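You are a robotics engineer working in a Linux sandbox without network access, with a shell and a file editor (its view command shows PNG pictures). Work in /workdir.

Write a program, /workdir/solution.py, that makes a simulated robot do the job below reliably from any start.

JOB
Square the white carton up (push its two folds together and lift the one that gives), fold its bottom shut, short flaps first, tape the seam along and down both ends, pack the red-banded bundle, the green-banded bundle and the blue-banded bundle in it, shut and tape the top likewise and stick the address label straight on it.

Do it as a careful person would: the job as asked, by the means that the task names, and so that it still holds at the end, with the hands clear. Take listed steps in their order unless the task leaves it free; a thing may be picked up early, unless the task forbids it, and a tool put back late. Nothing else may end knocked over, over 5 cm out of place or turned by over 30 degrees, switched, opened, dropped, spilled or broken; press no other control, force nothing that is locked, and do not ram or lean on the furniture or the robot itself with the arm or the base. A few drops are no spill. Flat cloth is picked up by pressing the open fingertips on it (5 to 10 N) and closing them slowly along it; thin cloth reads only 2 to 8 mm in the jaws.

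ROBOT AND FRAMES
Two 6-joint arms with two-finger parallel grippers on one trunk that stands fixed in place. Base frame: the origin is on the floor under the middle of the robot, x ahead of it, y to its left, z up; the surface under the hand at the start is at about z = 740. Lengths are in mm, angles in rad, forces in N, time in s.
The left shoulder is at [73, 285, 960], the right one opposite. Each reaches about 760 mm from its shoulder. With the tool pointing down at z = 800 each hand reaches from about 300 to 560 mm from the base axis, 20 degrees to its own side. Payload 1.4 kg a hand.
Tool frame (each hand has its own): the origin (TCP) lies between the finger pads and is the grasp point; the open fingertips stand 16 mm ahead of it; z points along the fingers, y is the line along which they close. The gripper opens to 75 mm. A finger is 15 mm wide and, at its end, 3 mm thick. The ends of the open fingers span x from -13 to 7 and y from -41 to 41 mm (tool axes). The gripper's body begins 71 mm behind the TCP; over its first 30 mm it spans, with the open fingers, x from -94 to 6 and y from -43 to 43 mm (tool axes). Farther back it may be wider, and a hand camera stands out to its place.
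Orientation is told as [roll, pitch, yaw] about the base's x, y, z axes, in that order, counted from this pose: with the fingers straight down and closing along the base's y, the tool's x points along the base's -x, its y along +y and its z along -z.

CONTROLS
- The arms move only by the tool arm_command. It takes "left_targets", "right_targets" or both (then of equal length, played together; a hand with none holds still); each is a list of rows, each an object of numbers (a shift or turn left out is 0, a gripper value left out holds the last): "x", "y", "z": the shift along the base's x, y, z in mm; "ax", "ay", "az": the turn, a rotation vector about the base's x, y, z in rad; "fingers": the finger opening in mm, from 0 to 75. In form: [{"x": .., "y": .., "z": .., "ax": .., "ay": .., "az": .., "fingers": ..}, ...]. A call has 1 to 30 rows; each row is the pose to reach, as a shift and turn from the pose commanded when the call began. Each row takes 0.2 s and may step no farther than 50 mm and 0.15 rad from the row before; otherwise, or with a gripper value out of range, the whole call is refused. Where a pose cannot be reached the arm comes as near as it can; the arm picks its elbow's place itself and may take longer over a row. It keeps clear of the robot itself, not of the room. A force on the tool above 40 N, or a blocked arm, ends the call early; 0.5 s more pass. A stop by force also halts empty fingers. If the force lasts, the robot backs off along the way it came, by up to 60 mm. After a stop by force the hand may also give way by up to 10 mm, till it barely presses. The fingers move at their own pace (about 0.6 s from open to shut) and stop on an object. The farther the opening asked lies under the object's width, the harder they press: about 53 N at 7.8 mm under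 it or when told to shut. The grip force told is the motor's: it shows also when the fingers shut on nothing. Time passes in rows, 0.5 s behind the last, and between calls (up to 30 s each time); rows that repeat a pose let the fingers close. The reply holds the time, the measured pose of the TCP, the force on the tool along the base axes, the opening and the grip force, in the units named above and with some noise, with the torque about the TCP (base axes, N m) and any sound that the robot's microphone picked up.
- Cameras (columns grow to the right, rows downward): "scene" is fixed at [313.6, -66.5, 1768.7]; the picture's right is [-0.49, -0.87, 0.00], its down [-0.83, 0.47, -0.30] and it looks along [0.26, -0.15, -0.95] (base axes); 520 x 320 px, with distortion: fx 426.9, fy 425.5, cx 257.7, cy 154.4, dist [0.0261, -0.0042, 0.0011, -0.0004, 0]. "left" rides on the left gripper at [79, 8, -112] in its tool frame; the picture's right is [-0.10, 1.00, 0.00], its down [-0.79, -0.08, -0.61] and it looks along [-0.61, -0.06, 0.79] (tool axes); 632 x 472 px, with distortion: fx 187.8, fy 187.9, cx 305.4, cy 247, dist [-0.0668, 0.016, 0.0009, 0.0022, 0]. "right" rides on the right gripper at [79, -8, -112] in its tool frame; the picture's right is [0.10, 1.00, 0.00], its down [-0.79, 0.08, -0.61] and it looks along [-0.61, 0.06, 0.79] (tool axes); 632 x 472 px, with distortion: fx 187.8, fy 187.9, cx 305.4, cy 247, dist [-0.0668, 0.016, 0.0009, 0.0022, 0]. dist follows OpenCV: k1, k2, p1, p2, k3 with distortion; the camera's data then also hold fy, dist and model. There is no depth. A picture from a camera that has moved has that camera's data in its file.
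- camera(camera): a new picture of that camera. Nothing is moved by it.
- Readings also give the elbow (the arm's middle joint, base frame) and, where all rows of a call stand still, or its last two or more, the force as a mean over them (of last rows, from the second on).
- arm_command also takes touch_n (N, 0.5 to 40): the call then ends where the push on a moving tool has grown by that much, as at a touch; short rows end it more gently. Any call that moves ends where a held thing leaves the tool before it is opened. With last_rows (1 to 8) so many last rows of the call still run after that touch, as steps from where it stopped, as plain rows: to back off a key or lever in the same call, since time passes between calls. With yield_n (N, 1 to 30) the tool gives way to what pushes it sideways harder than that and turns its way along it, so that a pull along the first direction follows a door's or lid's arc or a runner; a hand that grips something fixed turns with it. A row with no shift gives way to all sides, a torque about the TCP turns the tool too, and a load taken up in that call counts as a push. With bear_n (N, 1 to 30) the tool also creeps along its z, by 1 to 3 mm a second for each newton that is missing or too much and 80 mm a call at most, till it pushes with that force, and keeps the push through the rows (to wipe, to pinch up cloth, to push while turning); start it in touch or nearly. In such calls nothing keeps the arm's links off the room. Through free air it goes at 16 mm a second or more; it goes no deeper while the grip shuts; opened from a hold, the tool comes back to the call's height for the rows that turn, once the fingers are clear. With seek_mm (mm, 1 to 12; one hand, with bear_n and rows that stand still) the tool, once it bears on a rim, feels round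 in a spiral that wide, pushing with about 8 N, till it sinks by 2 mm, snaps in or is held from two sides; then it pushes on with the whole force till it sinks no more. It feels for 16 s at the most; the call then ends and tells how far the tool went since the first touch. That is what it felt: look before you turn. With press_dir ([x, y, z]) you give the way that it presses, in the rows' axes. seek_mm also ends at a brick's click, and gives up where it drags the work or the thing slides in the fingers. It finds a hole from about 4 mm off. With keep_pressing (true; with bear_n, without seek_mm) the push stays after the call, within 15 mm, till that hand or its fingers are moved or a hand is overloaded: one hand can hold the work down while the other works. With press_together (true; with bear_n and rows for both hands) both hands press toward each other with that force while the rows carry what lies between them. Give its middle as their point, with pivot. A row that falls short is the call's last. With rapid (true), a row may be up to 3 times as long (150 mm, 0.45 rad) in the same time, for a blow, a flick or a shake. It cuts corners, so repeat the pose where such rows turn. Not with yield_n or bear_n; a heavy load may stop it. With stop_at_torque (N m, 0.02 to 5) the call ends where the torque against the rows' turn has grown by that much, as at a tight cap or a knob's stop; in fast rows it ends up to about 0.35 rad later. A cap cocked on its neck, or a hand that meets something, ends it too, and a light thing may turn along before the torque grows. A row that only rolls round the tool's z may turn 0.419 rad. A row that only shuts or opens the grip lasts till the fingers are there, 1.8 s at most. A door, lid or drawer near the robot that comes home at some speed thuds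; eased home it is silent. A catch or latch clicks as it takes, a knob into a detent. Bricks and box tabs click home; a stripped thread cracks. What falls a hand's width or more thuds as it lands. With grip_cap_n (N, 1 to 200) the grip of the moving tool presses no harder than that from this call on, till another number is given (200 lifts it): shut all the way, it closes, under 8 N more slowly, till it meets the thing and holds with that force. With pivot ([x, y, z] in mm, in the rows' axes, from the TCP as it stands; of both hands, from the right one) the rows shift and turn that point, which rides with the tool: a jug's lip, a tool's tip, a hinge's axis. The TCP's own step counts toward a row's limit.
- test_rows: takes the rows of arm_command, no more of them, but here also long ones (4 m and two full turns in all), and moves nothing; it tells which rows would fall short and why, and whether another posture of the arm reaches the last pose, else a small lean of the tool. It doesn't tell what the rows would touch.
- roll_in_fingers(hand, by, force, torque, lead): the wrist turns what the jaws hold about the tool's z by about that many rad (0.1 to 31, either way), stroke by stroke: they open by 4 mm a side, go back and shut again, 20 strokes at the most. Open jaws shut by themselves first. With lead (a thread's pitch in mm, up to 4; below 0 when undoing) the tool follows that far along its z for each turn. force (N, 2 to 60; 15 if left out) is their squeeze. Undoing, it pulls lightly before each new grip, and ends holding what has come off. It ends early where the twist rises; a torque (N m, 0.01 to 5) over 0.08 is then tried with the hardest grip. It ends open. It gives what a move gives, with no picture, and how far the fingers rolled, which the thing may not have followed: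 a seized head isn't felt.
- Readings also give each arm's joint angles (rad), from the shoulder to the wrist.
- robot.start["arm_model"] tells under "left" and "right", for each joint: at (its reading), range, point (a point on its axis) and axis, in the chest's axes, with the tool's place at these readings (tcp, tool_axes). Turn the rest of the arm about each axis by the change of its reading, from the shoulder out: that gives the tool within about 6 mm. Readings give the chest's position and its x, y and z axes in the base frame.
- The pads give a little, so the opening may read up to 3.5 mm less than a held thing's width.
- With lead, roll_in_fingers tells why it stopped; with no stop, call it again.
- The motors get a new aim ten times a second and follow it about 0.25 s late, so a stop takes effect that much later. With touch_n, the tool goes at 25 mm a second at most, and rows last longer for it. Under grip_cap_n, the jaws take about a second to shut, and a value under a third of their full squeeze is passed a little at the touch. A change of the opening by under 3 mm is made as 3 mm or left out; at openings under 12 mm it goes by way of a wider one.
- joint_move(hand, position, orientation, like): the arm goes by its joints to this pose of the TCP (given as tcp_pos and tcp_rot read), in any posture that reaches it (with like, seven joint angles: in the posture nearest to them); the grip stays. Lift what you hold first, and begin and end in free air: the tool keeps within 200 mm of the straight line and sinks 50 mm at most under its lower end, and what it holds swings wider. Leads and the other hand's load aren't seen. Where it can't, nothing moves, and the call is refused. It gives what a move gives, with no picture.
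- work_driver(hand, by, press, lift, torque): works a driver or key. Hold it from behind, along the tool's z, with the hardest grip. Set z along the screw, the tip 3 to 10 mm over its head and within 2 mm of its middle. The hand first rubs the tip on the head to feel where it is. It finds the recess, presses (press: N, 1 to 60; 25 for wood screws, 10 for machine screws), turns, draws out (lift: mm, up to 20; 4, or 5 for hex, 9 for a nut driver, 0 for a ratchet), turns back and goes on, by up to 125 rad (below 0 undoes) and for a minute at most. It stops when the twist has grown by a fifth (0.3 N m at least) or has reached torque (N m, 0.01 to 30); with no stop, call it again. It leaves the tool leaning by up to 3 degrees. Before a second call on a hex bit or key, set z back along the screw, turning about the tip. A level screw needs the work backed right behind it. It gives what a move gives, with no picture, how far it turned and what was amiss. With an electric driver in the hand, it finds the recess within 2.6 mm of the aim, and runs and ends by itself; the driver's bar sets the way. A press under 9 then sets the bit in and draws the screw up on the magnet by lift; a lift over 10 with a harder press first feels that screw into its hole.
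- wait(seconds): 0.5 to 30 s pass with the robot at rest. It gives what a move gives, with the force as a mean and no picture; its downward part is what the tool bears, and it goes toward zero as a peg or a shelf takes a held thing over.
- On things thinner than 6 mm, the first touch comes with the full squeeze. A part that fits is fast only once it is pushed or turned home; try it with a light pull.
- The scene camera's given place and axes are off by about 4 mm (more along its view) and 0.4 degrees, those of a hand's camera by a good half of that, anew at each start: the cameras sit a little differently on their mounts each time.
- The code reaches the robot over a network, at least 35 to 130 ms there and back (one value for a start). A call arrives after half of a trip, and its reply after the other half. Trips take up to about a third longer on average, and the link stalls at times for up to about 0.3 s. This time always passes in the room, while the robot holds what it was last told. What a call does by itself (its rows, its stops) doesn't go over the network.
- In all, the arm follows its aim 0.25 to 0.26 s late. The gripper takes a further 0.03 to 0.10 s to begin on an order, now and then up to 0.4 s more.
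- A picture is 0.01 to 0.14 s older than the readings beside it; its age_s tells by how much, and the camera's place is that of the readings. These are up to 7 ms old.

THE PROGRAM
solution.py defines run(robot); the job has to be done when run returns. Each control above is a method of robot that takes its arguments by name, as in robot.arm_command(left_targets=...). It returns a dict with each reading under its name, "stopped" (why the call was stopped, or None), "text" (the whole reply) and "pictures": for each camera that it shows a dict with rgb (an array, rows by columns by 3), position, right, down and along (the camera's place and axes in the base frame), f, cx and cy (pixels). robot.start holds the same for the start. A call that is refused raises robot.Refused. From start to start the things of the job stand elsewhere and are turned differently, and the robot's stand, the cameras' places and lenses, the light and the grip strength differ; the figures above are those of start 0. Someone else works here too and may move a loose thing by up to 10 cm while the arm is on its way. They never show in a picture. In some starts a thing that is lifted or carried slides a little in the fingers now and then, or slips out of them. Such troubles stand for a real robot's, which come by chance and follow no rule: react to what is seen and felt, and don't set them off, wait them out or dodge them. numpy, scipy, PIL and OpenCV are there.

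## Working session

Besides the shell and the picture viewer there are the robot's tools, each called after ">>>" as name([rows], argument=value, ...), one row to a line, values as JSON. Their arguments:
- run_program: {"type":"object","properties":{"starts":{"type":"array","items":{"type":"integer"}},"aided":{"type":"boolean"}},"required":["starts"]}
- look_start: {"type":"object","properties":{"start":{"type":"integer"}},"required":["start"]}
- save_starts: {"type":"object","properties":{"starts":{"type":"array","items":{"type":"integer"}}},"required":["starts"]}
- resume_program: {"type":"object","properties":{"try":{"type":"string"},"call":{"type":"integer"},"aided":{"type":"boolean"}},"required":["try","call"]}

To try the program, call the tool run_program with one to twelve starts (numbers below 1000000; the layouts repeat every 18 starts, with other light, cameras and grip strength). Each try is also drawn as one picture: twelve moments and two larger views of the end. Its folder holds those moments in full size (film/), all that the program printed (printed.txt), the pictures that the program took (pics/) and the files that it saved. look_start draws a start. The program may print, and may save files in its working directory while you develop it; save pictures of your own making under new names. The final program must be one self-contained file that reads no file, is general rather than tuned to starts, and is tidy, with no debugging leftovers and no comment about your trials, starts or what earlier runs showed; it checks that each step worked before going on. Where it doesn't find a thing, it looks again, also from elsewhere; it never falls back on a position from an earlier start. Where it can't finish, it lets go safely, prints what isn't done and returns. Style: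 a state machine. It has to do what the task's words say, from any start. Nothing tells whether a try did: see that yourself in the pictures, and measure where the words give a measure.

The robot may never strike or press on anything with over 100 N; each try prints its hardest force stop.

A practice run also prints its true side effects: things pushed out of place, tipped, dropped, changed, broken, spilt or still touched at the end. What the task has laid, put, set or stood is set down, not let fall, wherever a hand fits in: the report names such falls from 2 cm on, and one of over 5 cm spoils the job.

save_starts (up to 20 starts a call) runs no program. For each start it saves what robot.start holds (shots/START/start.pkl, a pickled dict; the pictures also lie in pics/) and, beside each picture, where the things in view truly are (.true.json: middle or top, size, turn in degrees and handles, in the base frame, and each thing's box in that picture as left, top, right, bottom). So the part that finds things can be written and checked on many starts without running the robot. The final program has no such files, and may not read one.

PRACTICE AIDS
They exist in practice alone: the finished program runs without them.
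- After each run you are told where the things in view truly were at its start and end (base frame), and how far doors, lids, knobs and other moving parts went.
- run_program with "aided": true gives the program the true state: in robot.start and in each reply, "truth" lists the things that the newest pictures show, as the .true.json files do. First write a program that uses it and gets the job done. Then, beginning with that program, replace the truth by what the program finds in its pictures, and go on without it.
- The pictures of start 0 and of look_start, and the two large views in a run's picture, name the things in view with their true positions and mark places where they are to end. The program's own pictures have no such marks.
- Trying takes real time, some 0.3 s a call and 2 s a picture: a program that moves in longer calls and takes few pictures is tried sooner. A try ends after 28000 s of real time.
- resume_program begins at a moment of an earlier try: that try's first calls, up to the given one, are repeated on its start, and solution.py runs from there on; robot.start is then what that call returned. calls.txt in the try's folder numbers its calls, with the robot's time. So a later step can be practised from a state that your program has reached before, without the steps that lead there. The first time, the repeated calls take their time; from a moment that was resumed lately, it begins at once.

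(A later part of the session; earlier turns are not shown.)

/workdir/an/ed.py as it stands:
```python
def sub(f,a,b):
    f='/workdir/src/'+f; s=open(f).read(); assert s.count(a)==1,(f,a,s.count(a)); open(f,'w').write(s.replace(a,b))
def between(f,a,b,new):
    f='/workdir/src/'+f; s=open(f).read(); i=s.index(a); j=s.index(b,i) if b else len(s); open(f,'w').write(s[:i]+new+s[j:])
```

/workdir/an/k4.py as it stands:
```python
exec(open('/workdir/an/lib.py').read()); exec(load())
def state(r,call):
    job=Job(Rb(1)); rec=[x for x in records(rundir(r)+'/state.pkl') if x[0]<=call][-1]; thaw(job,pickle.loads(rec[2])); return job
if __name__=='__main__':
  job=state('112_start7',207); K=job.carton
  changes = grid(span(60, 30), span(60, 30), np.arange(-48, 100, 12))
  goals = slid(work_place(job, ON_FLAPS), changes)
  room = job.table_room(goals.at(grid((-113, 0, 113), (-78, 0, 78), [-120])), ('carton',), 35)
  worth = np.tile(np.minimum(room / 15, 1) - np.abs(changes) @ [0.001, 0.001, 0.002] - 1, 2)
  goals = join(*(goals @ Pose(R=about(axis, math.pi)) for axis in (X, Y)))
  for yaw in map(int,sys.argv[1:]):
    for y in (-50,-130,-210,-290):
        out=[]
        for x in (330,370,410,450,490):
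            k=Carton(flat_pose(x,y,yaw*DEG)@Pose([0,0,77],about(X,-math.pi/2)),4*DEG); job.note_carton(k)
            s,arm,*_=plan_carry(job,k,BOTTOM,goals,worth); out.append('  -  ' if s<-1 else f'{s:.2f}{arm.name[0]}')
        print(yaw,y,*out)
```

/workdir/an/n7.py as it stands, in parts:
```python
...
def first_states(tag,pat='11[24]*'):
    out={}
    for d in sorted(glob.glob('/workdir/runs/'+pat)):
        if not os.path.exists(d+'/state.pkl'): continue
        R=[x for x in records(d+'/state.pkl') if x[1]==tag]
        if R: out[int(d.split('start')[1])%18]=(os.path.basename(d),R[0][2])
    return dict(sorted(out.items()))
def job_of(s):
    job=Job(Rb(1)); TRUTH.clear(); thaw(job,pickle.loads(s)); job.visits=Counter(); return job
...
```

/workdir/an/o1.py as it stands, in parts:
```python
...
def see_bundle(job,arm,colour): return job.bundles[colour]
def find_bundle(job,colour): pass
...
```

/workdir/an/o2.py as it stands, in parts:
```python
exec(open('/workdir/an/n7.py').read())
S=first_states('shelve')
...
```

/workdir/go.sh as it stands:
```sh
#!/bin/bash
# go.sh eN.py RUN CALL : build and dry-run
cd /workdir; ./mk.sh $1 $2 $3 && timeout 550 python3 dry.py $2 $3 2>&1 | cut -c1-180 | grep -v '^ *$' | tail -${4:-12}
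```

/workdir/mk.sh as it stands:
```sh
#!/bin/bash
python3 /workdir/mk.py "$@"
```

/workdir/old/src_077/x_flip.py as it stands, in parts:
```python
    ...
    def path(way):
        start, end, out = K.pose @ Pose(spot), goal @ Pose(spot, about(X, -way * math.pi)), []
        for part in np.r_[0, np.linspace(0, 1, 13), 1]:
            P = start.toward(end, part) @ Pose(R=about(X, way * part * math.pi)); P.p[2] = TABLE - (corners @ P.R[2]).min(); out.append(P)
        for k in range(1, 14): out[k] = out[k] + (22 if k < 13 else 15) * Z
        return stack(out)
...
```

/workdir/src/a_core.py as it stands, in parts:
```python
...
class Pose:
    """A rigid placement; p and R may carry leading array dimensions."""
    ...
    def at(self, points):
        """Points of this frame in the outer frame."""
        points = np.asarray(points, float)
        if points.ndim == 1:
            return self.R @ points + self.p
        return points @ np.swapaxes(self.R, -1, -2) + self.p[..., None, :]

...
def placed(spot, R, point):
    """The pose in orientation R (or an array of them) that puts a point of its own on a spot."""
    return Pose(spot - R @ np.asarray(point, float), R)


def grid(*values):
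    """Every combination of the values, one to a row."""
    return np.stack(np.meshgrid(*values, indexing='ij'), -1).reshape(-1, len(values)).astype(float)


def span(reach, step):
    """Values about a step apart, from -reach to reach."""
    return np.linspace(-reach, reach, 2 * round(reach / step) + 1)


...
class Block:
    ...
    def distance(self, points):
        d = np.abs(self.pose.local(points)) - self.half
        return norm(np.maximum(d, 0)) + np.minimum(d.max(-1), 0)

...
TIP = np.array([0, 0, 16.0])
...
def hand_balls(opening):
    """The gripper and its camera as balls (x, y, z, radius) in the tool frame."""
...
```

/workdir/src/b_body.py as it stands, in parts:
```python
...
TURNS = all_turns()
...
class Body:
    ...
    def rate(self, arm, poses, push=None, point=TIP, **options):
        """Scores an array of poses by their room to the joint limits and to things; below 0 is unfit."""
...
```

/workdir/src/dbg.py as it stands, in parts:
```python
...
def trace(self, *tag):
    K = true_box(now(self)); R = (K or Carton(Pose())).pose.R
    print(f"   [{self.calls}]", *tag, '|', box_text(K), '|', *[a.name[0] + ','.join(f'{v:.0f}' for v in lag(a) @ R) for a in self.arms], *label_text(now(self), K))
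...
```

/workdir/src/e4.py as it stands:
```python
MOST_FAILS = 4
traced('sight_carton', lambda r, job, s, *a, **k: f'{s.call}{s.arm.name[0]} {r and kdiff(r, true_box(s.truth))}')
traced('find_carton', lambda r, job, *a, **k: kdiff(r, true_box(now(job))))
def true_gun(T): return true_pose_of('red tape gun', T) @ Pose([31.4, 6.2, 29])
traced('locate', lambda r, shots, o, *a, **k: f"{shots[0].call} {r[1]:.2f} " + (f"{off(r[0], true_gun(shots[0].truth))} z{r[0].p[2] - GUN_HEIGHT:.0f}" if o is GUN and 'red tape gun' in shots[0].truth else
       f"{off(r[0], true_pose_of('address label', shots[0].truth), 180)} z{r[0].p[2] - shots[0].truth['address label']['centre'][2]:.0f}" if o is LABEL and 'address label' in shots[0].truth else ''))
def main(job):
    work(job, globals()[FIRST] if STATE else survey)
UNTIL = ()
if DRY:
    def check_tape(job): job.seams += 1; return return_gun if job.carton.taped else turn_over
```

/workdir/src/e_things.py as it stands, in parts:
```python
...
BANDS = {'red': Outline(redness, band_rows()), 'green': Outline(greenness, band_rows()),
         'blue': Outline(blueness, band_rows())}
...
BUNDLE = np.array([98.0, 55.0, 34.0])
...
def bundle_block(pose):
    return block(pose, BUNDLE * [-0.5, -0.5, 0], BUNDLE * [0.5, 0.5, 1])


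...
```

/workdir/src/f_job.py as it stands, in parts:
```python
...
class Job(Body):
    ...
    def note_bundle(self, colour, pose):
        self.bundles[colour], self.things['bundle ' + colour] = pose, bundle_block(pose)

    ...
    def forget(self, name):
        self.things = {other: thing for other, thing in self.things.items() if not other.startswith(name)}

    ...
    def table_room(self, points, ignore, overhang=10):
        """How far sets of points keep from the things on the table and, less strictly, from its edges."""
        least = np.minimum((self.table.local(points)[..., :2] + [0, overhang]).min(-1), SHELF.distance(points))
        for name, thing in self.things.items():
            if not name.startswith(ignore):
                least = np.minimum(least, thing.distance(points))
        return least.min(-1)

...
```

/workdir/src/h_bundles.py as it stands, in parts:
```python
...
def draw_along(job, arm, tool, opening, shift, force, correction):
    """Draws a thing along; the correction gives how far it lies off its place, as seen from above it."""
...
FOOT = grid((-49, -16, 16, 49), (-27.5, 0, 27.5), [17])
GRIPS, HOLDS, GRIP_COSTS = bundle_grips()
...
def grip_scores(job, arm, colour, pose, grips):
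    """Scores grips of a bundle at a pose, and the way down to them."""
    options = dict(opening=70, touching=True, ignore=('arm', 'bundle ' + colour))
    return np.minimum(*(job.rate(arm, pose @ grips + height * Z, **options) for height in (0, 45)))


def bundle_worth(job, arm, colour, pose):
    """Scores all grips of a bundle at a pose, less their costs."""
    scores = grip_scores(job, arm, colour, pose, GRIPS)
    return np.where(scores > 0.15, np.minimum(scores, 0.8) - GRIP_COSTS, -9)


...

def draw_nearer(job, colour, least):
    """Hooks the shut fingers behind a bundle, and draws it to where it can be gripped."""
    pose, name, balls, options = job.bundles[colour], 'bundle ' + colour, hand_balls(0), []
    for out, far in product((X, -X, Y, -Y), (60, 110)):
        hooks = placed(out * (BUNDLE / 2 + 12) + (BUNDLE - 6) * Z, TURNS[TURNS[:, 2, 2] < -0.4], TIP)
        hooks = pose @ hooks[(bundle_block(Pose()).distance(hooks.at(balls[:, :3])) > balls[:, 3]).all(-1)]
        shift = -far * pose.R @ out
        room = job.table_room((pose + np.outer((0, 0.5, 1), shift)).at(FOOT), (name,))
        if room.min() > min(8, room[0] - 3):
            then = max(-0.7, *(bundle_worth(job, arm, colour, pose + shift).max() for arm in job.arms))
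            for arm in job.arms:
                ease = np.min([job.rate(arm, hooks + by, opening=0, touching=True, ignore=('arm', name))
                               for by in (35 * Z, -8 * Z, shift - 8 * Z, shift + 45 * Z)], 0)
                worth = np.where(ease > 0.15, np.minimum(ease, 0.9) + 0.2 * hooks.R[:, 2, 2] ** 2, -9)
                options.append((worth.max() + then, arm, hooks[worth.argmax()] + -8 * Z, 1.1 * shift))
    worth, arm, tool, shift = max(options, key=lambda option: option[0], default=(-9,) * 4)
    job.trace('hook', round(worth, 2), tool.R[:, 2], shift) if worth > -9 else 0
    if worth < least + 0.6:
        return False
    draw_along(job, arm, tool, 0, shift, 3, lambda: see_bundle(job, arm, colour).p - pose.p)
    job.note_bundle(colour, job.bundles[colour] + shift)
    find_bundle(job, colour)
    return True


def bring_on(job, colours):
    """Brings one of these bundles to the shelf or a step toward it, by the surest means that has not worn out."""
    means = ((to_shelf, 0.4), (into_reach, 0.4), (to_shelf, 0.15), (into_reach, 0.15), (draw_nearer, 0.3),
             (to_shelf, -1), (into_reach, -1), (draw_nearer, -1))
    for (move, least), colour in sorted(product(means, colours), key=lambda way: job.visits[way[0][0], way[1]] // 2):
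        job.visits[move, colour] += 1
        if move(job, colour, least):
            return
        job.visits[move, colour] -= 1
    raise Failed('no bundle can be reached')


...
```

```bash
cd /workdir && cat > an/o3.py <<'EOF'
exec(open('/workdir/an/n7.py').read())
S=first_states('shelve')
rows, slants = grid((0, -20, 20, -32, 32), span(70, 10)), grid((0, -10, 10, -20, 20), (0, -11, 11, -22, 22))
for n,colour,sh in ((9,'green',(-37,-104,0)),(12,'red',(-18,108,0))):
    job=job_of(S[n][1]); pose=job.bundles[colour]
    for c in BANDS:
        if c!=colour: job.forget('bundle '+c)
    for f in (0,.5,1):
        pts=(pose+f*np.array(sh)).at(FOOT); print(n,f,{k:round(t.distance(pts).min()) for k,t in job.things.items() if t.distance(pts).min()<40 and 'bundle' not in k})
    for arm in job.arms:
        W=bundle_worth(job,arm,colour,pose); sc=grip_scores(job,arm,colour,pose,GRIPS)
        for k in np.argsort(-W.ravel())[:4]:
            i,j=np.unravel_index(k,W.shape); print('  ',arm.name,'%.2f s%.2f'%(W[i,j],sc[i,j]),rows[i%len(rows)],slants[j])
EOF
python3 an/o3.py; ls runs | grep -E "start(117|9|12|120)$"; grep -n "draw_nearer\|FAIL\|at the bundle" runs/114_start117/printed.txt runs/114_start120/printed.txt | cut -c1-200 | head -30
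```

```text
9 0 {'feeder head': 34, 'feeder foot': 29, 'wall': 24}
9 0.5 {'feeder head': 22, 'feeder foot': 5}
9 1 {'feeder head': 21, 'feeder foot': 0}
   left -9.00 s-43.55 [  0. -70.] [0. 0.]
   left -9.00 s-32.45 [  0. -70.] [  0. -11.]
   left -9.00 s-51.90 [  0. -70.] [ 0. 11.]
   left -9.00 s-20.04 [  0. -70.] [  0. -22.]
   right -0.37 s0.37 [  0. -50.] [-20. -22.]
   right -9.00 s-4.46 [32. 70.] [ 10. -11.]
   right -9.00 s-3.98 [32. 70.] [10. 11.]
   right -9.00 s-5.22 [32. 70.] [ 10. -22.]
12 0 {'wall': 38}
12 0.5 {'wall': 7}
12 1 {'wall': -24}
   left 0.05 s0.92 [  0. -50.] [20. 22.]
   left -0.05 s0.92 [-20. -50.] [20. 22.]
   left -0.08 s0.44 [  0. -50.] [20. 11.]
   left -0.11 s0.92 [-32. -50.] [20. 22.]
   right 0.07 s1.00 [  0. -40.] [-20. -22.]
   right 0.05 s0.92 [  0. -50.] [-20. -22.]
   right -0.02 s0.92 [ 32. -50.] [-20. -22.]
   right -0.03 s0.81 [ 20. -40.] [-20. -22.]
003_start9
079_start9
080_start9
081_start9
083_start12
083_start9
112_start9
114_start117
114_start120
runs/114_start117/printed.txt:16:   [75] at the bundle | [ 324. -227.  747.] yaw -135 [ 0. -1. -0.] th 2 L0 R0 F0 B0 | l0,-2,1 r-1,1,-1
runs/114_start117/printed.txt:20:   [90] at the bundle | [ 324. -227.  747.] yaw -135 [ 0. -1. -0.] th 2 L0 R0 F0 B0 | l-0,2,0 r3,2,0
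runs/114_start117/printed.txt:25:  FAIL 107 Failed a move was cut short: stopped in row 10 (left hand): the force on the tool passed its limit at 40 N (the readings are from after the stop); the comma
runs/114_start117/printed.txt:33:  FAIL 126 Failed a move was cut short: stopped in row 10 (left hand): the force on the tool passed its limit at 40 N (the readings are from after the stop); the comma
runs/114_start117/printed.txt:56:  FAIL 189 Failed a move was cut short: stopped in row 10 (left hand): the force on the tool passed its limit at 40 N (the readings are from after the stop); the comma
runs/114_start117/printed.txt:64:  FAIL 209 Failed a move was cut short: stopped in row 10 (left hand): the force on the tool passed its limit at 40 N (the readings are from after the stop); the comma
runs/114_start117/printed.txt:90:  FAIL 281 Failed a move was cut short: stopped in row 9 (left hand): the force on the tool passed its limit at 40 N (the readings are from after the stop); the comman
runs/114_start120/printed.txt:16:   [74] at the bundle | [ 321. -271.  747.] yaw -121 [ 0. -1.  0.] th 2 L0 R0 F0 B0 | l-1,-0,1 r1,1,-0
runs/114_start120/printed.txt:20:   [89] at the bundle | [ 321. -271.  746.] yaw -121 [ 0. -1. -0.] th 2 L0 R-0 F0 B0 | l1,2,1 r-1,0,-1
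runs/114_start120/printed.txt:37:  FAIL 147 Failed a move was cut short: stopped in row 10 (left hand): the force on the tool passed its limit at 40 N (the readings are from after the stop); the comma
runs/114_start120/printed.txt:42:  FAIL 158 Failed a move was cut short: stopped in row 10 (left hand): the force on the tool passed its limit at 40 N (the readings are from after the stop); the comma
runs/114_start120/printed.txt:56:  FAIL 200 Failed a move was cut short: stopped in row 10 (left hand): the force on the tool passed its limit at 40 N (the readings are from after the stop); the comma
runs/114_start120/printed.txt:70:  FAIL 241 Failed a move was cut short: stopped in row 10 (left hand): the force on the tool passed its limit at 40 N (the readings are from after the stop); the comma
runs/114_start120/printed.txt:96:  FAIL 322 Failed a move was cut short: stopped in row 10 (left hand): the force on the tool passed its limit at 40 N (the readings are from after the stop); the comma
```

```bash
cd /workdir && ls runs/114_start117 runs/114_start117/pics | head -30; ls shots | head -30; python3 - <<'EOF'
import cv2, glob, numpy as np
ims=[]
for n in (9,12,14):
    f=glob.glob(f'/workdir/shots/{n}/pics/*scene.png')[0]
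    ims.append(cv2.resize(cv2.imread(f),None,fx=1.3,fy=1.3,interpolation=cv2.INTER_CUBIC))
cv2.imwrite('/workdir/v/a.png',np.hstack(ims))
EOF
```

```text
runs/114_start117:
calls.txt
film
film.png
log.pkl
pics
printed.txt
shots.pkl
solution.py
state.pkl

runs/114_start117/pics:
000_left.json
000_left.png
000_right.json
000_right.png
000_scene.json
000_scene.png
002_left.json
002_left.png
004_right.json
004_right.png
007_right.json
007_right.png
009_right.json
009_right.png
012_right.json
012_right.png
014_right.json
014_right.png
0
1
10
11
12
13
14
15
16
17
2
3
4
5
6
7
8
9
```

View /workdir/v/a.png

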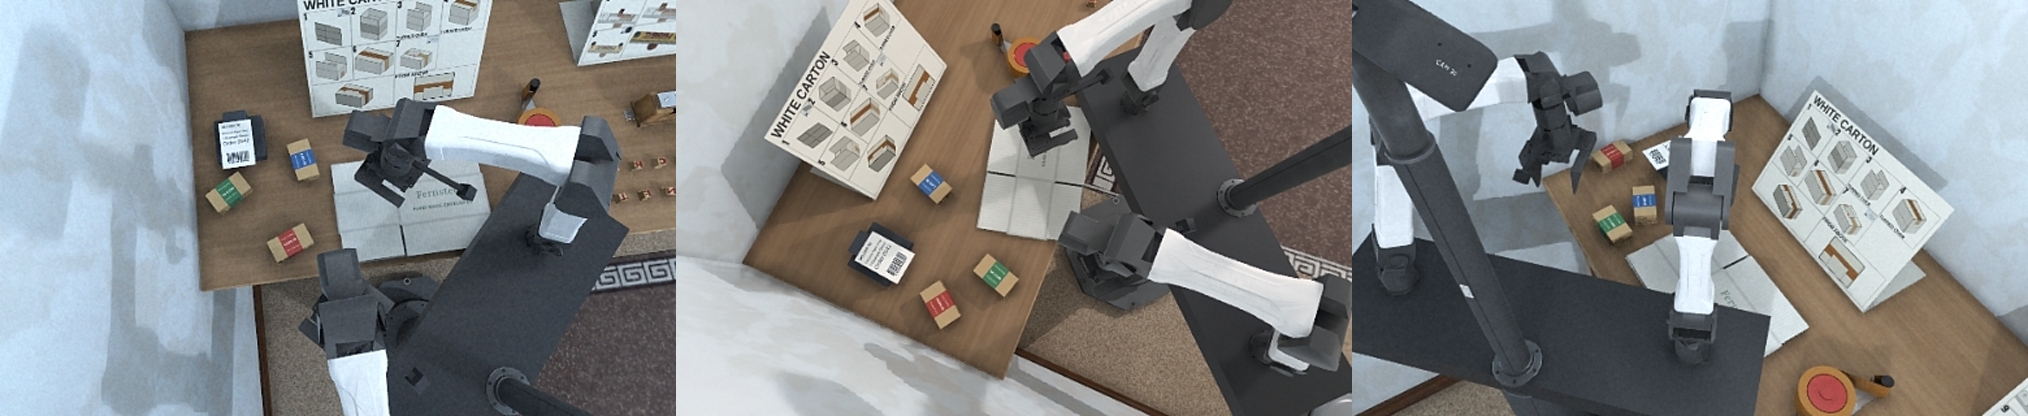

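```bash
cd /workdir && cat > /tmp/e.py <<'EOF'
import sys; sys.path.insert(0,'/workdir/an')
from ed import *
between('h_bundles.py','def draw_nearer','def bring_on','''def draw_nearer(job, colour, least):
    """Hooks the shut fingers behind a bundle, and draws it to where it can be gripped better."""
    def grippable(pose):
        return max(-0.7, *(bundle_worth(job, arm, colour, pose).max() for arm in job.arms))

    pose, name, balls, options = job.bundles[colour], 'bundle ' + colour, hand_balls(0), []
    for out, far in product((X, -X, Y, -Y), (60, 110)):
        hooks = placed(out * (BUNDLE / 2 + 12) + (BUNDLE - 6) * Z, TURNS[TURNS[:, 2, 2] < -0.4], TIP)
        hooks = pose @ hooks[(bundle_block(Pose()).distance(hooks.at(balls[:, :3])) > balls[:, 3]).all(-1)] + -8 * Z
        shift = -far * pose.R @ out
        room = job.table_room((pose + np.outer((0, 0.5, 1), shift)).at(FOOT), (name,))
        gain = grippable(pose + shift) - grippable(pose)
        for arm in job.arms if room.min() > min(0, room[0] - 3) and gain > least else ():
            ease = np.min([job.rate(arm, hooks + by, opening=0, touching=True, ignore=('arm', name))
                           for by in (40 * Z, 0 * Z, shift, shift + 45 * Z)], 0)
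            worth = np.where(ease > 0.3, np.minimum(ease, 0.9) + 0.2 * hooks.R[:, 2, 2] ** 2 + gain, -9)
            options.append((worth.max(), arm, hooks[worth.argmax()], 1.1 * shift))
    worth, arm, tool, shift = max(options, key=lambda option: option[0], default=(-9,) * 4)
    if worth < 0:
        return False
    job.trace('hook', round(worth, 2), tool.R[:, 2], shift)
    draw_along(job, arm, tool, 0, shift, 3, lambda: see_bundle(job, arm, colour).p - pose.p)
    job.note_bundle(colour, job.bundles[colour] + shift)
    find_bundle(job, colour)
    return True


''')
sub('h_bundles.py',"(draw_nearer, 0.3),","(draw_nearer, 0.25),")
sub('h_bundles.py',"(draw_nearer, -1))","(draw_nearer, -0.2))")
EOF
python3 /tmp/e.py; ./mk.sh e4.py; python3 an/o1.py 9 12 14; cat dry.py | head -70
```

```text
9 rL s1.0 c0.00 p0 ->116,-10; bR s1.0 c0.05 p30 ->116,-105; HOOK l p56 [693.  77. 769.] [-22. -62.] room 0.29 wall 22; HOOK l p46 [673.  16. 771.] [ -40. -114.] room 0.29 wall 16; gR s1.0 c0.07 p40 ->116,85; t5
12 gL s1.0 c0.05 p30 ->116,-10; bR s1.0 c0.02 p10 ->116,-105; rR s1.0 c0.73 p44 ->92,85; t3
14 gL s1.0 c0.00 p0 ->116,-10; bL s0.9 c0.02 p10 ->116,-105; HOOK r p38 [599.  80. 773.] [-73. -97.] room 0.29 wall -9; rR s1.0 c0.00 p0 ->116,85; t8
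"""dry.py RUN CALL | shots/N : runs solution.py on an ideal kinematic robot, to catch slips in the code"""
import inspect,sys,glob,pickle,os,runpy,numpy as np
from scipy.spatial.transform import Rotation as Rot
def log(d):
    out=[]; f=open(d+'/log.pkl','rb')
    while True:
        try: out.append(pickle.load(f))
        except EOFError: return out
U=np.diag([-1.,1,-1])
class Mock:
    class Refused(Exception): pass
    def __init__(s,start):
        s.start=start; s.r=dict(start); s.r['stopped']=None; s.r['text']=''; s.pics=pickle.load(open('/workdir/shots/1/start.pkl','rb'))
        s.P={h:(np.array(start[h+'_tcp_pos'],float),Rot.from_euler('xyz',start[h+'_tcp_rot']).as_matrix()@U) for h in('left','right')}
    def arm_command(s,left_targets=None,right_targets=None,**kw):
        for h,T in(('left',left_targets),('right',right_targets)):
            if not T: continue
            assert len(T)<=30; p0,R0=s.P[h]; pl,Rl=p0,R0
            for t in T:
                p=p0+[t.get(k,0) for k in 'xyz']; R=Rot.from_rotvec([t.get(k,0) for k in('ax','ay','az')]).as_matrix()@R0
                assert np.linalg.norm(p-pl)<=50 and Rot.from_matrix(R@Rl.T).magnitude()<=.15,('step',np.linalg.norm(p-pl),Rot.from_matrix(R@Rl.T).magnitude()); pl,Rl=p,R
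                if 'fingers' in t:
                    names=' '.join(f.function for f in inspect.stack(0)); w=0
                    if ' grip ' in names: w=54.5 if 'bundle' in names else 21.7 if 'gun' in names else 0.3 if 'label' in names else 2.5
                    s.r[h+'_opening']=max(t['fingers'],w)
            s.P[h]=(p,R); s.r[h+'_tcp_pos']=list(p); s.r[h+'_tcp_rot']=list(Rot.from_matrix(R@U).as_euler('xyz'))
        return dict(s.r)
    def joint_move(s,hand,position,orientation,like):
        s.P[hand]=(np.array(position),Rot.from_euler('xyz',orientation).as_matrix()@U); s.r[hand+'_tcp_pos']=position; s.r[hand+'_tcp_rot']=orientation; return dict(s.r)
    def wait(s,seconds): return dict(s.r)
    def test_rows(s,**k): return dict(text='')
    def camera(s,camera):
        pic=dict(s.pics['pictures'][camera])
        if camera!='scene':
            p0=np.array(s.pics[camera+'_tcp_pos']); R0=Rot.from_euler('xyz',s.pics[camera+'_tcp_rot']).as_matrix()@U; p,R=s.P[camera]
            pic['position']=p+R@R0.T@(pic['position']-p0)
            for k in('right','down','along'): pic[k]=R@R0.T@pic[k]
        return {**s.r,'pictures':{camera:pic}}
if __name__=='__main__':
    a=sys.argv[1]
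    if a.startswith('shots'):
        import json
        st=pickle.load(open(a+'/start.pkl','rb')); st['truth']=[t for f in glob.glob(a+'/pics/*.true.json') for t in json.load(open(f))['things']]
    else:
        d=sorted(glob.glob(f'/workdir/runs/{a}'+('' if '_' in a else '*')))[-1]; L=log(d); import re; m=re.findall(r'^BASE = (\d+)',open(d+'/solution.py').read(),re.M); n=int(sys.argv[2])-(int(m[-1]) if m else 0); st={}; T={}
        for l in L[:n+1]:
            st.update(l); T={k:v for k,v in T.items() if 'white carton' not in k or not l.get('truth')}; T.update({t['name']:t for t in l.get('truth') or []})
        st={k:v for k,v in st.items() if 'out of reach' not in k and k not in ('sound',)}; st['truth']=list(T.values())
    os.environ['DRY']='1'; os.makedirs('/tmp/dry',exist_ok=True); os.chdir('/tmp/dry'); os.system('rm -f /tmp/dry/*')
    runpy.run_path('/workdir/solution.py')['run'](Mock(st))
```

```bash
cd /workdir && ./go.sh e4.py 114_start123 $(grep -o '^\[[0-9]*\] -> shelve' runs/114_start123/printed.txt | head -1 | tr -dc 0-9) 300 | grep -E "\->|FAIL|Not done|packed" | cut -c1-150 | tr '\n' ';' | sed 's/t=[0-9]* real=//g'
```

```text
[69] -> shelve 0;[83] -> shelve 1;[97] -> shelve 3;[111] -> shelve 4;[111] -> place_flat 4;[117] -> place_flat 11;[119] -> square_up 18;[151] -> stand_up 20;[169] -> line_up 30;[174] -> fold_short 33;[195] -> fold_short 34;[216] -> line_up 35;[221] -> fold_short 39;[221] -> fold_long 39;[267] -> swing 40;[267] -> take_gun 40;[277] -> tape 41;[306] -> put_gun_down 44;[314] -> check_tape 47;[314] -> turn_over 47;[330] -> line_up 53;[336] -> pack 59;[357] -> pack 62;[377] -> pack 64;[396] -> line_up 65;[401] -> fold_short 70;[422] -> fold_short 71;[442] -> line_up 72;[447] -> fold_short 75;[447] -> fold_long 75;[494] -> swing 76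;[494] -> take_gun 76;[504] -> tape 78;[533] -> put_gun_down 80;[541] -> check_tape 82;[541] -> return_gun 82;[543] -> reach_label 82;[559] -> reach_label 95;[566] -> take_label 96;[573] -> stick_label 97;[582] -> press_label 98;The carton is packed, taped and labelled.;
```

>>> run_program(starts=[117,120,122,113,112,115,111,121,124,114,116,118], aided=true)

```text
start 117: the program ran to its end; ended at 109 s after 52 calls; force stops 0; side effects: bundle red is still touched; picture: runs/115_start117/film.png
truly, at the start (base frame, mm): red-banded bundle middle [495.0, 30.0, 757.0], turned 66.0 degrees; white carton inside top [345.0, -142.0, 818.0], turned -135.0 degrees; green-banded bundle middle [691.0, 24.0, 757.0], turned -104.0 degrees; blue-banded bundle middle [598.0, -149.0, 757.0], turned -34.0 degrees; address label middle [735.0, -76.0, 815.0], turned -134.0 degrees; white carton left bottom flap middle [341.0, -89.0, 748.0], turned to 0.0 degrees (shut 90.0, open 0.0); white carton front bottom flap middle [313.0, -111.0, 742.0], turned to 0.0 degrees (shut 90.0, open 0.0); white carton back wall middle [271.0, -280.0, 751.0], turned to 178.0 degrees (shut 90.0, open 0.0); white carton back top flap middle [334.0, -343.0, 751.0], turned to 0.0 degrees (shut 90.0, open 0.0); white carton back bottom flap middle [208.0, -218.0, 751.0], turned to 0.0 degrees (shut 90.0, open 0.0); white carton left wall middle [401.0, -149.0, 748.0], turned to 2.0 degrees (shut 90.0, open 0.0); white carton front top flap middle [439.0, -236.0, 742.0], turned to 0.0 degrees (shut 90.0, open 0.0); white carton left top flap middle [461.0, -208.0, 748.0], turned to 0.0 degrees (shut 90.0, open 0.0); carton leaflet middle [576.0, -476.0, 873.0], turned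 -135.0 degrees; red tape gun middle [146.0, -551.0, 769.0], turned -23.0 degrees
truly, at the end (base frame, mm): red-banded bundle middle [128.0, 66.0, 873.0], turned -12.0 degrees; white carton inside top [345.0, -142.0, 818.0], turned -135.0 degrees; green-banded bundle middle [691.0, 24.0, 757.0], turned -104.0 degrees; blue-banded bundle middle [598.0, -149.0, 757.0], turned -34.0 degrees; address label middle [735.0, -76.0, 815.0], turned -134.0 degrees; white carton back top flap middle [334.0, -343.0, 751.0], turned to 0.0 degrees (shut 90.0, open 0.0); red tape gun middle [146.0, -551.0, 769.0], turned -23.0 degrees; white carton back wall middle [271.0, -280.0, 751.0], turned to 178.0 degrees (shut 90.0, open 0.0); carton leaflet middle [576.0, -476.0, 873.0], turned -135.0 degrees
truly, parts that move: white carton left bottom flap turns from 90 (shut) to 0 (open) degrees: 0 at the start, 0 to 0 on the way, 0 at the end; white carton front bottom flap turns from 90 (shut) to 0 (open) degrees: 0 at the start, 0 to 0 on the way, 0 at the end; white carton back wall turns from 90 (shut) to 0 (open) degrees: 178 at the start, 178 to 178 on the way, 178 at the end; white carton back top flap turns from 90 (shut) to 0 (open) degrees: 0 at the start, 0 to 0 on the way, 0 at the end; white carton back bottom flap turns from 90 (shut) to 0 (open) degrees: 0 at the start, 0 to 0 on the way, 0 at the end; white carton left wall turns from 90 (shut) to 0 (open) degrees: 2 at the start, 2 to 2 on the way, 2 at the end; white carton front top flap turns from 90 (shut) to 0 (open) degrees: 0 at the start, 0 to 0 on the way, 0 at the end; white carton left top flap turns from 90 (shut) to 0 (open) degrees: 0 at the start, 0 to 0 on the way, 0 at the end

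start 120: the program ran to its end; ended at 138 s after 76 calls; force stops 0; side effects: bundle green is still touched; bundle blue is still touched; picture: runs/115_start120/film.png
truly, at the start (base frame, mm): red-banded bundle middle [666.0, -37.0, 757.0], turned -79.0 degrees; white carton inside top [321.0, -184.0, 818.0], turned -121.0 degrees; green-banded bundle middle [521.0, -51.0, 757.0], turned 119.0 degrees; blue-banded bundle middle [588.0, -323.0, 757.0], turned 115.0 degrees; address label middle [741.0, -181.0, 815.0], turned -140.0 degrees; white carton left bottom flap middle [305.0, -133.0, 748.0], turned to 0.0 degrees (shut 90.0, open 0.0); white carton back wall middle [282.0, -335.0, 751.0], turned to 178.0 degrees (shut 90.0, open 0.0); white carton left wall middle [378.0, -176.0, 748.0], turned to 2.0 degrees (shut 90.0, open 0.0); white carton front bottom flap middle [284.0, -161.0, 742.0], turned to 0.0 degrees (shut 90.0, open 0.0); white carton back bottom flap middle [206.0, -289.0, 751.0], turned to 0.0 degrees (shut 90.0, open 0.0); white carton front top flap middle [436.0, -252.0, 742.0], turned to 0.0 degrees (shut 90.0, open 0.0); white carton left top flap middle [451.0, -220.0, 748.0], turned to 0.0 degrees (shut 90.0, open 0.0); white carton back top flap middle [358.0, -381.0, 751.0], turned to 0.0 degrees (shut 90.0, open 0.0); red tape gun middle [193.0, -541.0, 769.0], turned -36.0 degrees
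truly, at the end (base frame, mm): white carton middle [360.0, -207.0, 742.0], turned -121.0 degrees; red-banded bundle middle [666.0, -37.0, 757.0], turned -79.0 degrees; white carton inside top [321.0, -184.0, 818.0], turned -121.0 degrees; green-banded bundle middle [126.0, -2.0, 873.0], turned -13.0 degrees; blue-banded bundle middle [129.0, -98.0, 873.0], turned 165.0 degrees; address label middle [741.0, -181.0, 815.0], turned -140.0 degrees; red tape gun middle [193.0, -541.0, 769.0], turned -36.0 degrees; white carton back top flap middle [358.0, -381.0, 751.0], turned to 0.0 degrees (shut 90.0, open 0.0); white carton back wall middle [282.0, -335.0, 751.0], turned to 178.0 degrees (shut 90.0, open 0.0); white carton back bottom flap middle [206.0, -289.0, 751.0], turned to 0.0 degrees (shut 90.0, open 0.0)
truly, parts that move: white carton left bottom flap turns from 90 (shut) to 0 (open) degrees: 0 at the start, 0 to 0 on the way, 0 at the end; white carton back wall turns from 90 (shut) to 0 (open) degrees: 178 at the start, 178 to 178 on the way, 178 at the end; white carton left wall turns from 90 (shut) to 0 (open) degrees: 2 at the start, 2 to 2 on the way, 2 at the end; white carton front bottom flap turns from 90 (shut) to 0 (open) degrees: 0 at the start, 0 to 0 on the way, 0 at the end; white carton back bottom flap turns from 90 (shut) to 0 (open) degrees: 0 at the start, 0 to 0 on the way, 0 at the end; white carton front top flap turns from 90 (shut) to 0 (open) degrees: 0 at the start, 0 to 0 on the way, 0 at the end; white carton left top flap turns from 90 (shut) to 0 (open) degrees: 0 at the start, 0 to 0 on the way, 0 at the end; white carton back top flap turns from 90 (shut) to 0 (open) degrees: 0 at the start, 0 to 0 on the way, 0 at the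 end

start 122: the program ran to its end; ended at 235 s after 118 calls; force stops 0; side effects: bundle red is still touched; bundle green is still touched; bundle blue is still touched; picture: runs/115_start122/film.png
truly, at the start (base frame, mm): red-banded bundle middle [593.0, 50.0, 757.0], turned -37.0 degrees; white carton inside top [280.0, -216.0, 818.0], turned -135.0 degrees; green-banded bundle middle [368.0, -28.0, 757.0], turned -131.0 degrees; blue-banded bundle middle [453.0, -84.0, 757.0], turned 21.0 degrees; address label middle [590.0, -110.0, 815.0], turned -135.0 degrees; white carton left wall middle [336.0, -223.0, 748.0], turned to 2.0 degrees (shut 90.0, open 0.0); white carton front bottom flap middle [248.0, -185.0, 742.0], turned to 0.0 degrees (shut 90.0, open 0.0); white carton left bottom flap middle [276.0, -163.0, 748.0], turned to 0.0 degrees (shut 90.0, open 0.0); white carton front top flap middle [374.0, -310.0, 742.0], turned to 0.0 degrees (shut 90.0, open 0.0); white carton left top flap middle [396.0, -283.0, 748.0], turned to 0.0 degrees (shut 90.0, open 0.0); white carton back wall middle [205.0, -354.0, 751.0], turned to 178.0 degrees (shut 90.0, open 0.0); white carton back bottom flap middle [142.0, -291.0, 751.0], turned to 0.0 degrees (shut 90.0, open 0.0); white carton back top flap middle [268.0, -416.0, 751.0], turned to 0.0 degrees (shut 90.0, open 0.0); carton leaflet middle [505.0, -547.0, 873.0], turned -135.0 degrees; label feeder middle [609.0, -128.0, 777.0], turned -135.0 degrees; red tape gun middle [30.0, -548.0, 769.0], turned -35.0 degrees
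truly, at the end (base frame, mm): white carton middle [391.0, -171.0, 742.0], turned -103.0 degrees; red-banded bundle middle [120.0, 95.0, 873.0], turned -12.0 degrees; white carton inside top [348.0, -161.0, 818.0], turned -103.0 degrees; green-banded bundle middle [126.0, -29.0, 873.0], turned 170.0 degrees; blue-banded bundle middle [123.0, -101.0, 873.0], turned -11.0 degrees; address label middle [590.0, -110.0, 815.0], turned -135.0 degrees; white carton left wall middle [399.0, -137.0, 748.0], turned to 2.0 degrees (shut 90.0, open 0.0); white carton right wall middle [350.0, -352.0, 744.0], turned to 2.0 degrees (shut 90.0, open 0.0); white carton left top flap middle [482.0, -156.0, 748.0], turned to 0.0 degrees (shut 90.0, open 0.0); white carton right bottom flap middle [267.0, -333.0, 744.0], turned to 0.0 degrees (shut 90.0, open 0.0); white carton left bottom flap middle [316.0, -118.0, 748.0], turned to 0.0 degrees (shut 90.0, open 0.0); white carton back wall middle [358.0, -317.0, 751.0], turned to 178.0 degrees (shut 90.0, open 0.0); white carton front top flap middle [478.0, -191.0, 742.0], turned to 0.1 degrees (shut 90.0, open 0.0); white carton right top flap middle [433.0, -370.0, 744.0], turned to 0.0 degrees (shut 90.0, open 0.0); white carton back bottom flap middle [271.0, -297.0, 751.0], turned to 0.0 degrees (shut 90.0, open 0.0); white carton front bottom flap middle [305.0, -151.0, 742.0], turned to 0.2 degrees (shut 90.0, open 0.0)
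truly, parts that move: white carton left wall turns from 90 (shut) to 0 (open) degrees: 2 at the start, 2 to 2 on the way, 2 at the end; white carton front bottom flap turns from 90 (shut) to 0 (open) degrees: 0 at the start, 0 to 0.2 on the way, 0.2 at the end; white carton left bottom flap turns from 90 (shut) to 0 (open) degrees: 0 at the start, 0 to 0 on the way, 0 at the end; white carton front top flap turns from 90 (shut) to 0 (open) degrees: 0 at the start, 0 to 0.1 on the way, 0.1 at the end; white carton left top flap turns from 90 (shut) to 0 (open) degrees: 0 at the start, 0 to 0 on the way, 0 at the end; white carton back wall turns from 90 (shut) to 0 (open) degrees: 178 at the start, 178 to 178 on the way, 178 at the end; white carton back bottom flap turns from 90 (shut) to 0 (open) degrees: 0 at the start, 0 to 0 on the way, 0 at the end; white carton back top flap turns from 90 (shut) to 0 (open) degrees: 0 at the start, 0 to 0 on the way, 0 at the end

start 113: the program ran to its end; ended at 174 s after 92 calls; force stops 0; side effects: none; picture: runs/115_start113/film.png
truly, at the start (base frame, mm): red-banded bundle middle [563.0, 204.0, 757.0], turned -50.0 degrees; white carton inside top [319.0, -46.0, 818.0], turned -144.0 degrees; green-banded bundle middle [488.0, 94.0, 757.0], turned 78.0 degrees; blue-banded bundle middle [564.0, -19.0, 757.0], turned 108.0 degrees; address label middle [679.0, 99.0, 815.0], turned -129.0 degrees; carton leaflet middle [606.0, -317.0, 873.0], turned -119.0 degrees; white carton back top flap middle [275.0, -242.0, 751.0], turned to 0.0 degrees (shut 90.0, open 0.0); white carton front top flap middle [397.0, -154.0, 742.0], turned to 0.0 degrees (shut 90.0, open 0.0); white carton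 left top flap middle [423.0, -131.0, 748.0], turned to 0.0 degrees (shut 90.0, open 0.0); white carton left bottom flap middle [323.0, 7.0, 748.0], turned to 0.0 degrees (shut 90.0, open 0.0); white carton back wall middle [223.0, -170.0, 751.0], turned to 178.0 degrees (shut 90.0, open 0.0); white carton front bottom flap middle [293.0, -10.0, 742.0], turned to 0.0 degrees (shut 90.0, open 0.0); white carton left wall middle [373.0, -62.0, 748.0], turned to 2.0 degrees (shut 90.0, open 0.0); red tape gun middle [110.0, -450.0, 769.0], turned -22.0 degrees; white carton back bottom flap middle [171.0, -98.0, 751.0], turned to 0.0 degrees (shut 90.0, open 0.0); white carton right bottom flap middle [145.0, -122.0, 744.0], turned to -0.0 degrees (shut 90.0, open 0.0)
truly, at the end (base frame, mm): red-banded bundle middle [563.0, 204.0, 757.0], turned -50.0 degrees; white carton inside top [319.0, -46.0, 818.0], turned -144.0 degrees; green-banded bundle middle [488.0, 94.0, 757.0], turned 78.0 degrees; blue-banded bundle middle [564.0, -19.0, 757.0], turned 108.0 degrees; address label middle [679.0, 99.0, 815.0], turned -129.0 degrees; red tape gun middle [110.0, -450.0, 769.0], turned -22.0 degrees; white carton back top flap middle [275.0, -242.0, 751.0], turned to 0.0 degrees (shut 90.0, open 0.0)
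truly, parts that move: white carton back top flap turns from 90 (shut) to 0 (open) degrees: 0 at the start, 0 to 0 on the way, 0 at the end; white carton front top flap turns from 90 (shut) to 0 (open) degrees: 0 at the start, 0 to 0 on the way, 0 at the end; white carton left top flap turns from 90 (shut) to 0 (open) degrees: 0 at the start, 0 to 0 on the way, 0 at the end; white carton left bottom flap turns from 90 (shut) to 0 (open) degrees: 0 at the start, 0 to 0 on the way, 0 at the end; white carton back wall turns from 90 (shut) to 0 (open) degrees: 178 at the start, 178 to 178 on the way, 178 at the end; white carton front bottom flap turns from 90 (shut) to 0 (open) degrees: 0 at the start, 0 to 0 on the way, 0 at the end; white carton left wall turns from 90 (shut) to 0 (open) degrees: 2 at the start, 2 to 2 on the way, 2 at the end; white carton back bottom flap turns from 90 (shut) to 0 (open) degrees: 0 at the start, 0 to 0 on the way, 0 at the end

start 112: the program ran to its end; ended at 142 s after 79 calls; force stops 0; side effects: bundle green is still touched; bundle blue is still touched; picture: runs/115_start112/film.png
truly, at the start (base frame, mm): red-banded bundle middle [577.0, -37.0, 757.0], turned -176.0 degrees; white carton inside top [356.0, -330.0, 818.0], turned -137.0 degrees; green-banded bundle middle [432.0, -158.0, 757.0], turned -129.0 degrees; blue-banded bundle middle [559.0, -253.0, 757.0], turned -47.0 degrees; address label middle [689.0, -204.0, 815.0], turned -125.0 degrees; white carton front bottom flap middle [326.0, -298.0, 742.0], turned to 0.0 degrees (shut 90.0, open 0.0); white carton left bottom flap middle [354.0, -277.0, 748.0], turned to 0.0 degrees (shut 90.0, open 0.0); white carton left wall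 middle [412.0, -338.0, 748.0], turned to 2.0 degrees (shut 90.0, open 0.0); white carton back bottom flap middle [217.0, -401.0, 751.0], turned to 0.0 degrees (shut 90.0, open 0.0); white carton back wall middle [278.0, -465.0, 751.0], turned to 178.0 degrees (shut 90.0, open 0.0); white carton left top flap middle [471.0, -400.0, 748.0], turned to 0.0 degrees (shut 90.0, open 0.0); white carton front top flap middle [448.0, -427.0, 742.0], turned to 0.0 degrees (shut 90.0, open 0.0); white carton right bottom flap middle [194.0, -428.0, 744.0], turned to -0.0 degrees (shut 90.0, open 0.0); white carton right wall middle [252.0, -490.0, 744.0], turned to 2.0 degrees (shut 90.0, open 0.0); white carton back top flap middle [339.0, -530.0, 751.0], turned to 0.0 degrees (shut 90.0, open 0.0); white carton right top flap middle [310.0, -551.0, 744.0], turned to -0.0 degrees (shut 90.0, open 0.0)
truly, at the end (base frame, mm): white carton middle [387.0, -362.0, 742.0], turned -137.0 degrees; red-banded bundle middle [577.0, -37.0, 757.0], turned -176.0 degrees; white carton inside top [356.0, -330.0, 818.0], turned -137.0 degrees; green-banded bundle middle [126.0, 1.0, 873.0], turned 168.0 degrees; blue-banded bundle middle [126.0, -93.0, 873.0], turned -13.0 degrees; address label middle [689.0, -204.0, 815.0], turned -125.0 degrees; white carton left bottom flap middle [354.0, -277.0, 748.0], turned to 0.0 degrees (shut 90.0, open 0.0); label feeder middle [710.0, -219.0, 777.0], turned -125.0 degrees; white carton left wall middle [412.0, -338.0, 748.0], turned to 2.0 degrees (shut 90.0, open 0.0); white carton front bottom flap middle [326.0, -298.0, 742.0], turned to 0.0 degrees (shut 90.0, open 0.0); white carton left top flap middle [471.0, -400.0, 748.0], turned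 to 0.0 degrees (shut 90.0, open 0.0); white carton front top flap middle [448.0, -427.0, 742.0], turned to 0.0 degrees (shut 90.0, open 0.0); white carton back bottom flap middle [217.0, -401.0, 751.0], turned to 0.0 degrees (shut 90.0, open 0.0); white carton back wall middle [278.0, -465.0, 751.0], turned to 178.0 degrees (shut 90.0, open 0.0)
truly, parts that move: white carton front bottom flap turns from 90 (shut) to 0 (open) degrees: 0 at the start, 0 to 0 on the way, 0 at the end; white carton left bottom flap turns from 90 (shut) to 0 (open) degrees: 0 at the start, 0 to 0 on the way, 0 at the end; white carton left wall turns from 90 (shut) to 0 (open) degrees: 2 at the start, 2 to 2 on the way, 2 at the end; white carton back bottom flap turns from 90 (shut) to 0 (open) degrees: 0 at the start, 0 to 0 on the way, 0 at the end; white carton back wall turns from 90 (shut) to 0 (open) degrees: 178 at the start, 178 to 178 on the way, 178 at the end; white carton left top flap turns from 90 (shut) to 0 (open) degrees: 0 at the start, 0 to 0 on the way, 0 at the end; white carton front top flap turns from 90 (shut) to 0 (open) degrees: 0 at the start, 0 to 0 on the way, 0 at the end; white carton right bottom flap turns from 90 (shut) to 0 (open) degrees: -0 at the start, -0 to -0 on the way, -0 at the end

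start 115: the program ran to its end; ended at 90 s after 46 calls; force stops 0; side effects: none; picture: runs/115_start115/film.png
truly, at the start (base frame, mm): red-banded bundle middle [593.0, 129.0, 757.0], turned -144.0 degrees; white carton inside top [389.0, -101.0, 818.0], turned -139.0 degrees; green-banded bundle middle [503.0, 47.0, 757.0], turned -130.0 degrees; blue-banded bundle middle [661.0, -11.0, 757.0], turned 154.0 degrees; address label middle [709.0, -129.0, 815.0], turned -126.0 degrees; white carton back wall middle [306.0, -234.0, 751.0], turned to 178.0 degrees (shut 90.0, open 0.0); white carton back top flap middle [365.0, -300.0, 751.0], turned to 0.0 degrees (shut 90.0, open 0.0); white carton front top flap middle [477.0, -201.0, 742.0], turned to 0.0 degrees (shut 90.0, open 0.0); white carton back bottom flap middle [247.0, -167.0, 751.0], turned to 0.0 degrees (shut 90.0, open 0.0); white carton left wall middle [445.0, -111.0, 748.0], turned to 2.0 degrees (shut 90.0, open 0.0); white carton left top flap middle [501.0, -175.0, 748.0], turned to 0.0 degrees (shut 90.0, open 0.0); white carton right bottom flap middle [224.0, -193.0, 744.0], turned to -0.0 degrees (shut 90.0, open 0.0); white carton front bottom flap middle [360.0, -68.0, 742.0], turned to 0.0 degrees (shut 90.0, open 0.0); white carton left bottom flap middle [389.0, -48.0, 748.0], turned to 0.0 degrees (shut 90.0, open 0.0); carton leaflet middle [609.0, -459.0, 873.0], turned -142.0 degrees; red tape gun middle [227.0, -513.0, 769.0], turned -44.0 degrees
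truly, at the end (base frame, mm): red-banded bundle middle [593.0, 129.0, 757.0], turned -144.0 degrees; white carton inside top [389.0, -101.0, 818.0], turned -139.0 degrees; green-banded bundle middle [503.0, 47.0, 757.0], turned -130.0 degrees; blue-banded bundle middle [661.0, -11.0, 757.0], turned 154.0 degrees; address label middle [709.0, -129.0, 815.0], turned -126.0 degrees; red tape gun middle [227.0, -513.0, 769.0], turned -44.0 degrees; white carton back top flap middle [365.0, -300.0, 751.0], turned to 0.0 degrees (shut 90.0, open 0.0); white carton back wall middle [306.0, -234.0, 751.0], turned to 178.0 degrees (shut 90.0, open 0.0); carton leaflet middle [609.0, -459.0, 873.0], turned -142.0 degrees
truly, parts that move: white carton back wall turns from 90 (shut) to 0 (open) degrees: 178 at the start, 178 to 178 on the way, 178 at the end; white carton back top flap turns from 90 (shut) to 0 (open) degrees: 0 at the start, 0 to 0 on the way, 0 at the end; white carton front top flap turns from 90 (shut) to 0 (open) degrees: 0 at the start, 0 to 0 on the way, 0 at the end; white carton back bottom flap turns from 90 (shut) to 0 (open) degrees: 0 at the start, 0 to 0 on the way, 0 at the end; white carton left wall turns from 90 (shut) to 0 (open) degrees: 2 at the start, 2 to 2 on the way, 2 at the end; white carton left top flap turns from 90 (shut) to 0 (open) degrees: 0 at the start, 0 to 0 on the way, 0 at the end; white carton right bottom flap turns from 90 (shut) to 0 (open) degrees: -0 at the start, -0 to -0 on the way, -0 at the end; white carton front bottom flap turns from 90 (shut) to 0 (open) degrees: 0 at the start, 0 to 0 on the way, 0 at the end

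start 111: the program ran to its end; ended at 179 s after 96 calls; force stops 0; side effects: bundle red is still touched; bundle green is still touched; bundle blue is still touched; picture: runs/115_start111/film.png
truly, at the start (base frame, mm): white carton middle [305.0, -297.0, 742.0], turned -97.0 degrees; red-banded bundle middle [530.0, 49.0, 757.0], turned 23.0 degrees; white carton inside top [260.0, -292.0, 818.0], turned -97.0 degrees; green-banded bundle middle [372.0, -62.0, 757.0], turned -128.0 degrees; blue-banded bundle middle [519.0, -120.0, 757.0], turned -28.0 degrees; address label middle [632.0, -171.0, 815.0], turned -129.0 degrees; white carton left wall middle [309.0, -262.0, 748.0], turned to 2.0 degrees (shut 90.0, open 0.0); white carton left bottom flap middle [225.0, -252.0, 748.0], turned to 0.0 degrees (shut 90.0, open 0.0); white carton front bottom flap middle [217.0, -286.0, 742.0], turned to 0.0 degrees (shut 90.0, open 0.0); white carton left top flap middle [393.0, -272.0, 748.0], turned to 0.0 degrees (shut 90.0, open 0.0); white carton front top flap middle [393.0, -308.0, 742.0], turned to 0.0 degrees (shut 90.0, open 0.0); white carton back wall middle [287.0, -446.0, 751.0], turned to 178.0 degrees (shut 90.0, open 0.0); white carton back bottom flap middle [199.0, -435.0, 751.0], turned to 0.0 degrees (shut 90.0, open 0.0); white carton back top flap middle [375.0, -456.0, 751.0], turned to 0.0 degrees (shut 90.0, open 0.0); red tape gun middle [63.0, -574.0, 769.0], turned -25.0 degrees; carton leaflet middle [597.0, -544.0, 873.0], turned -139.0 degrees
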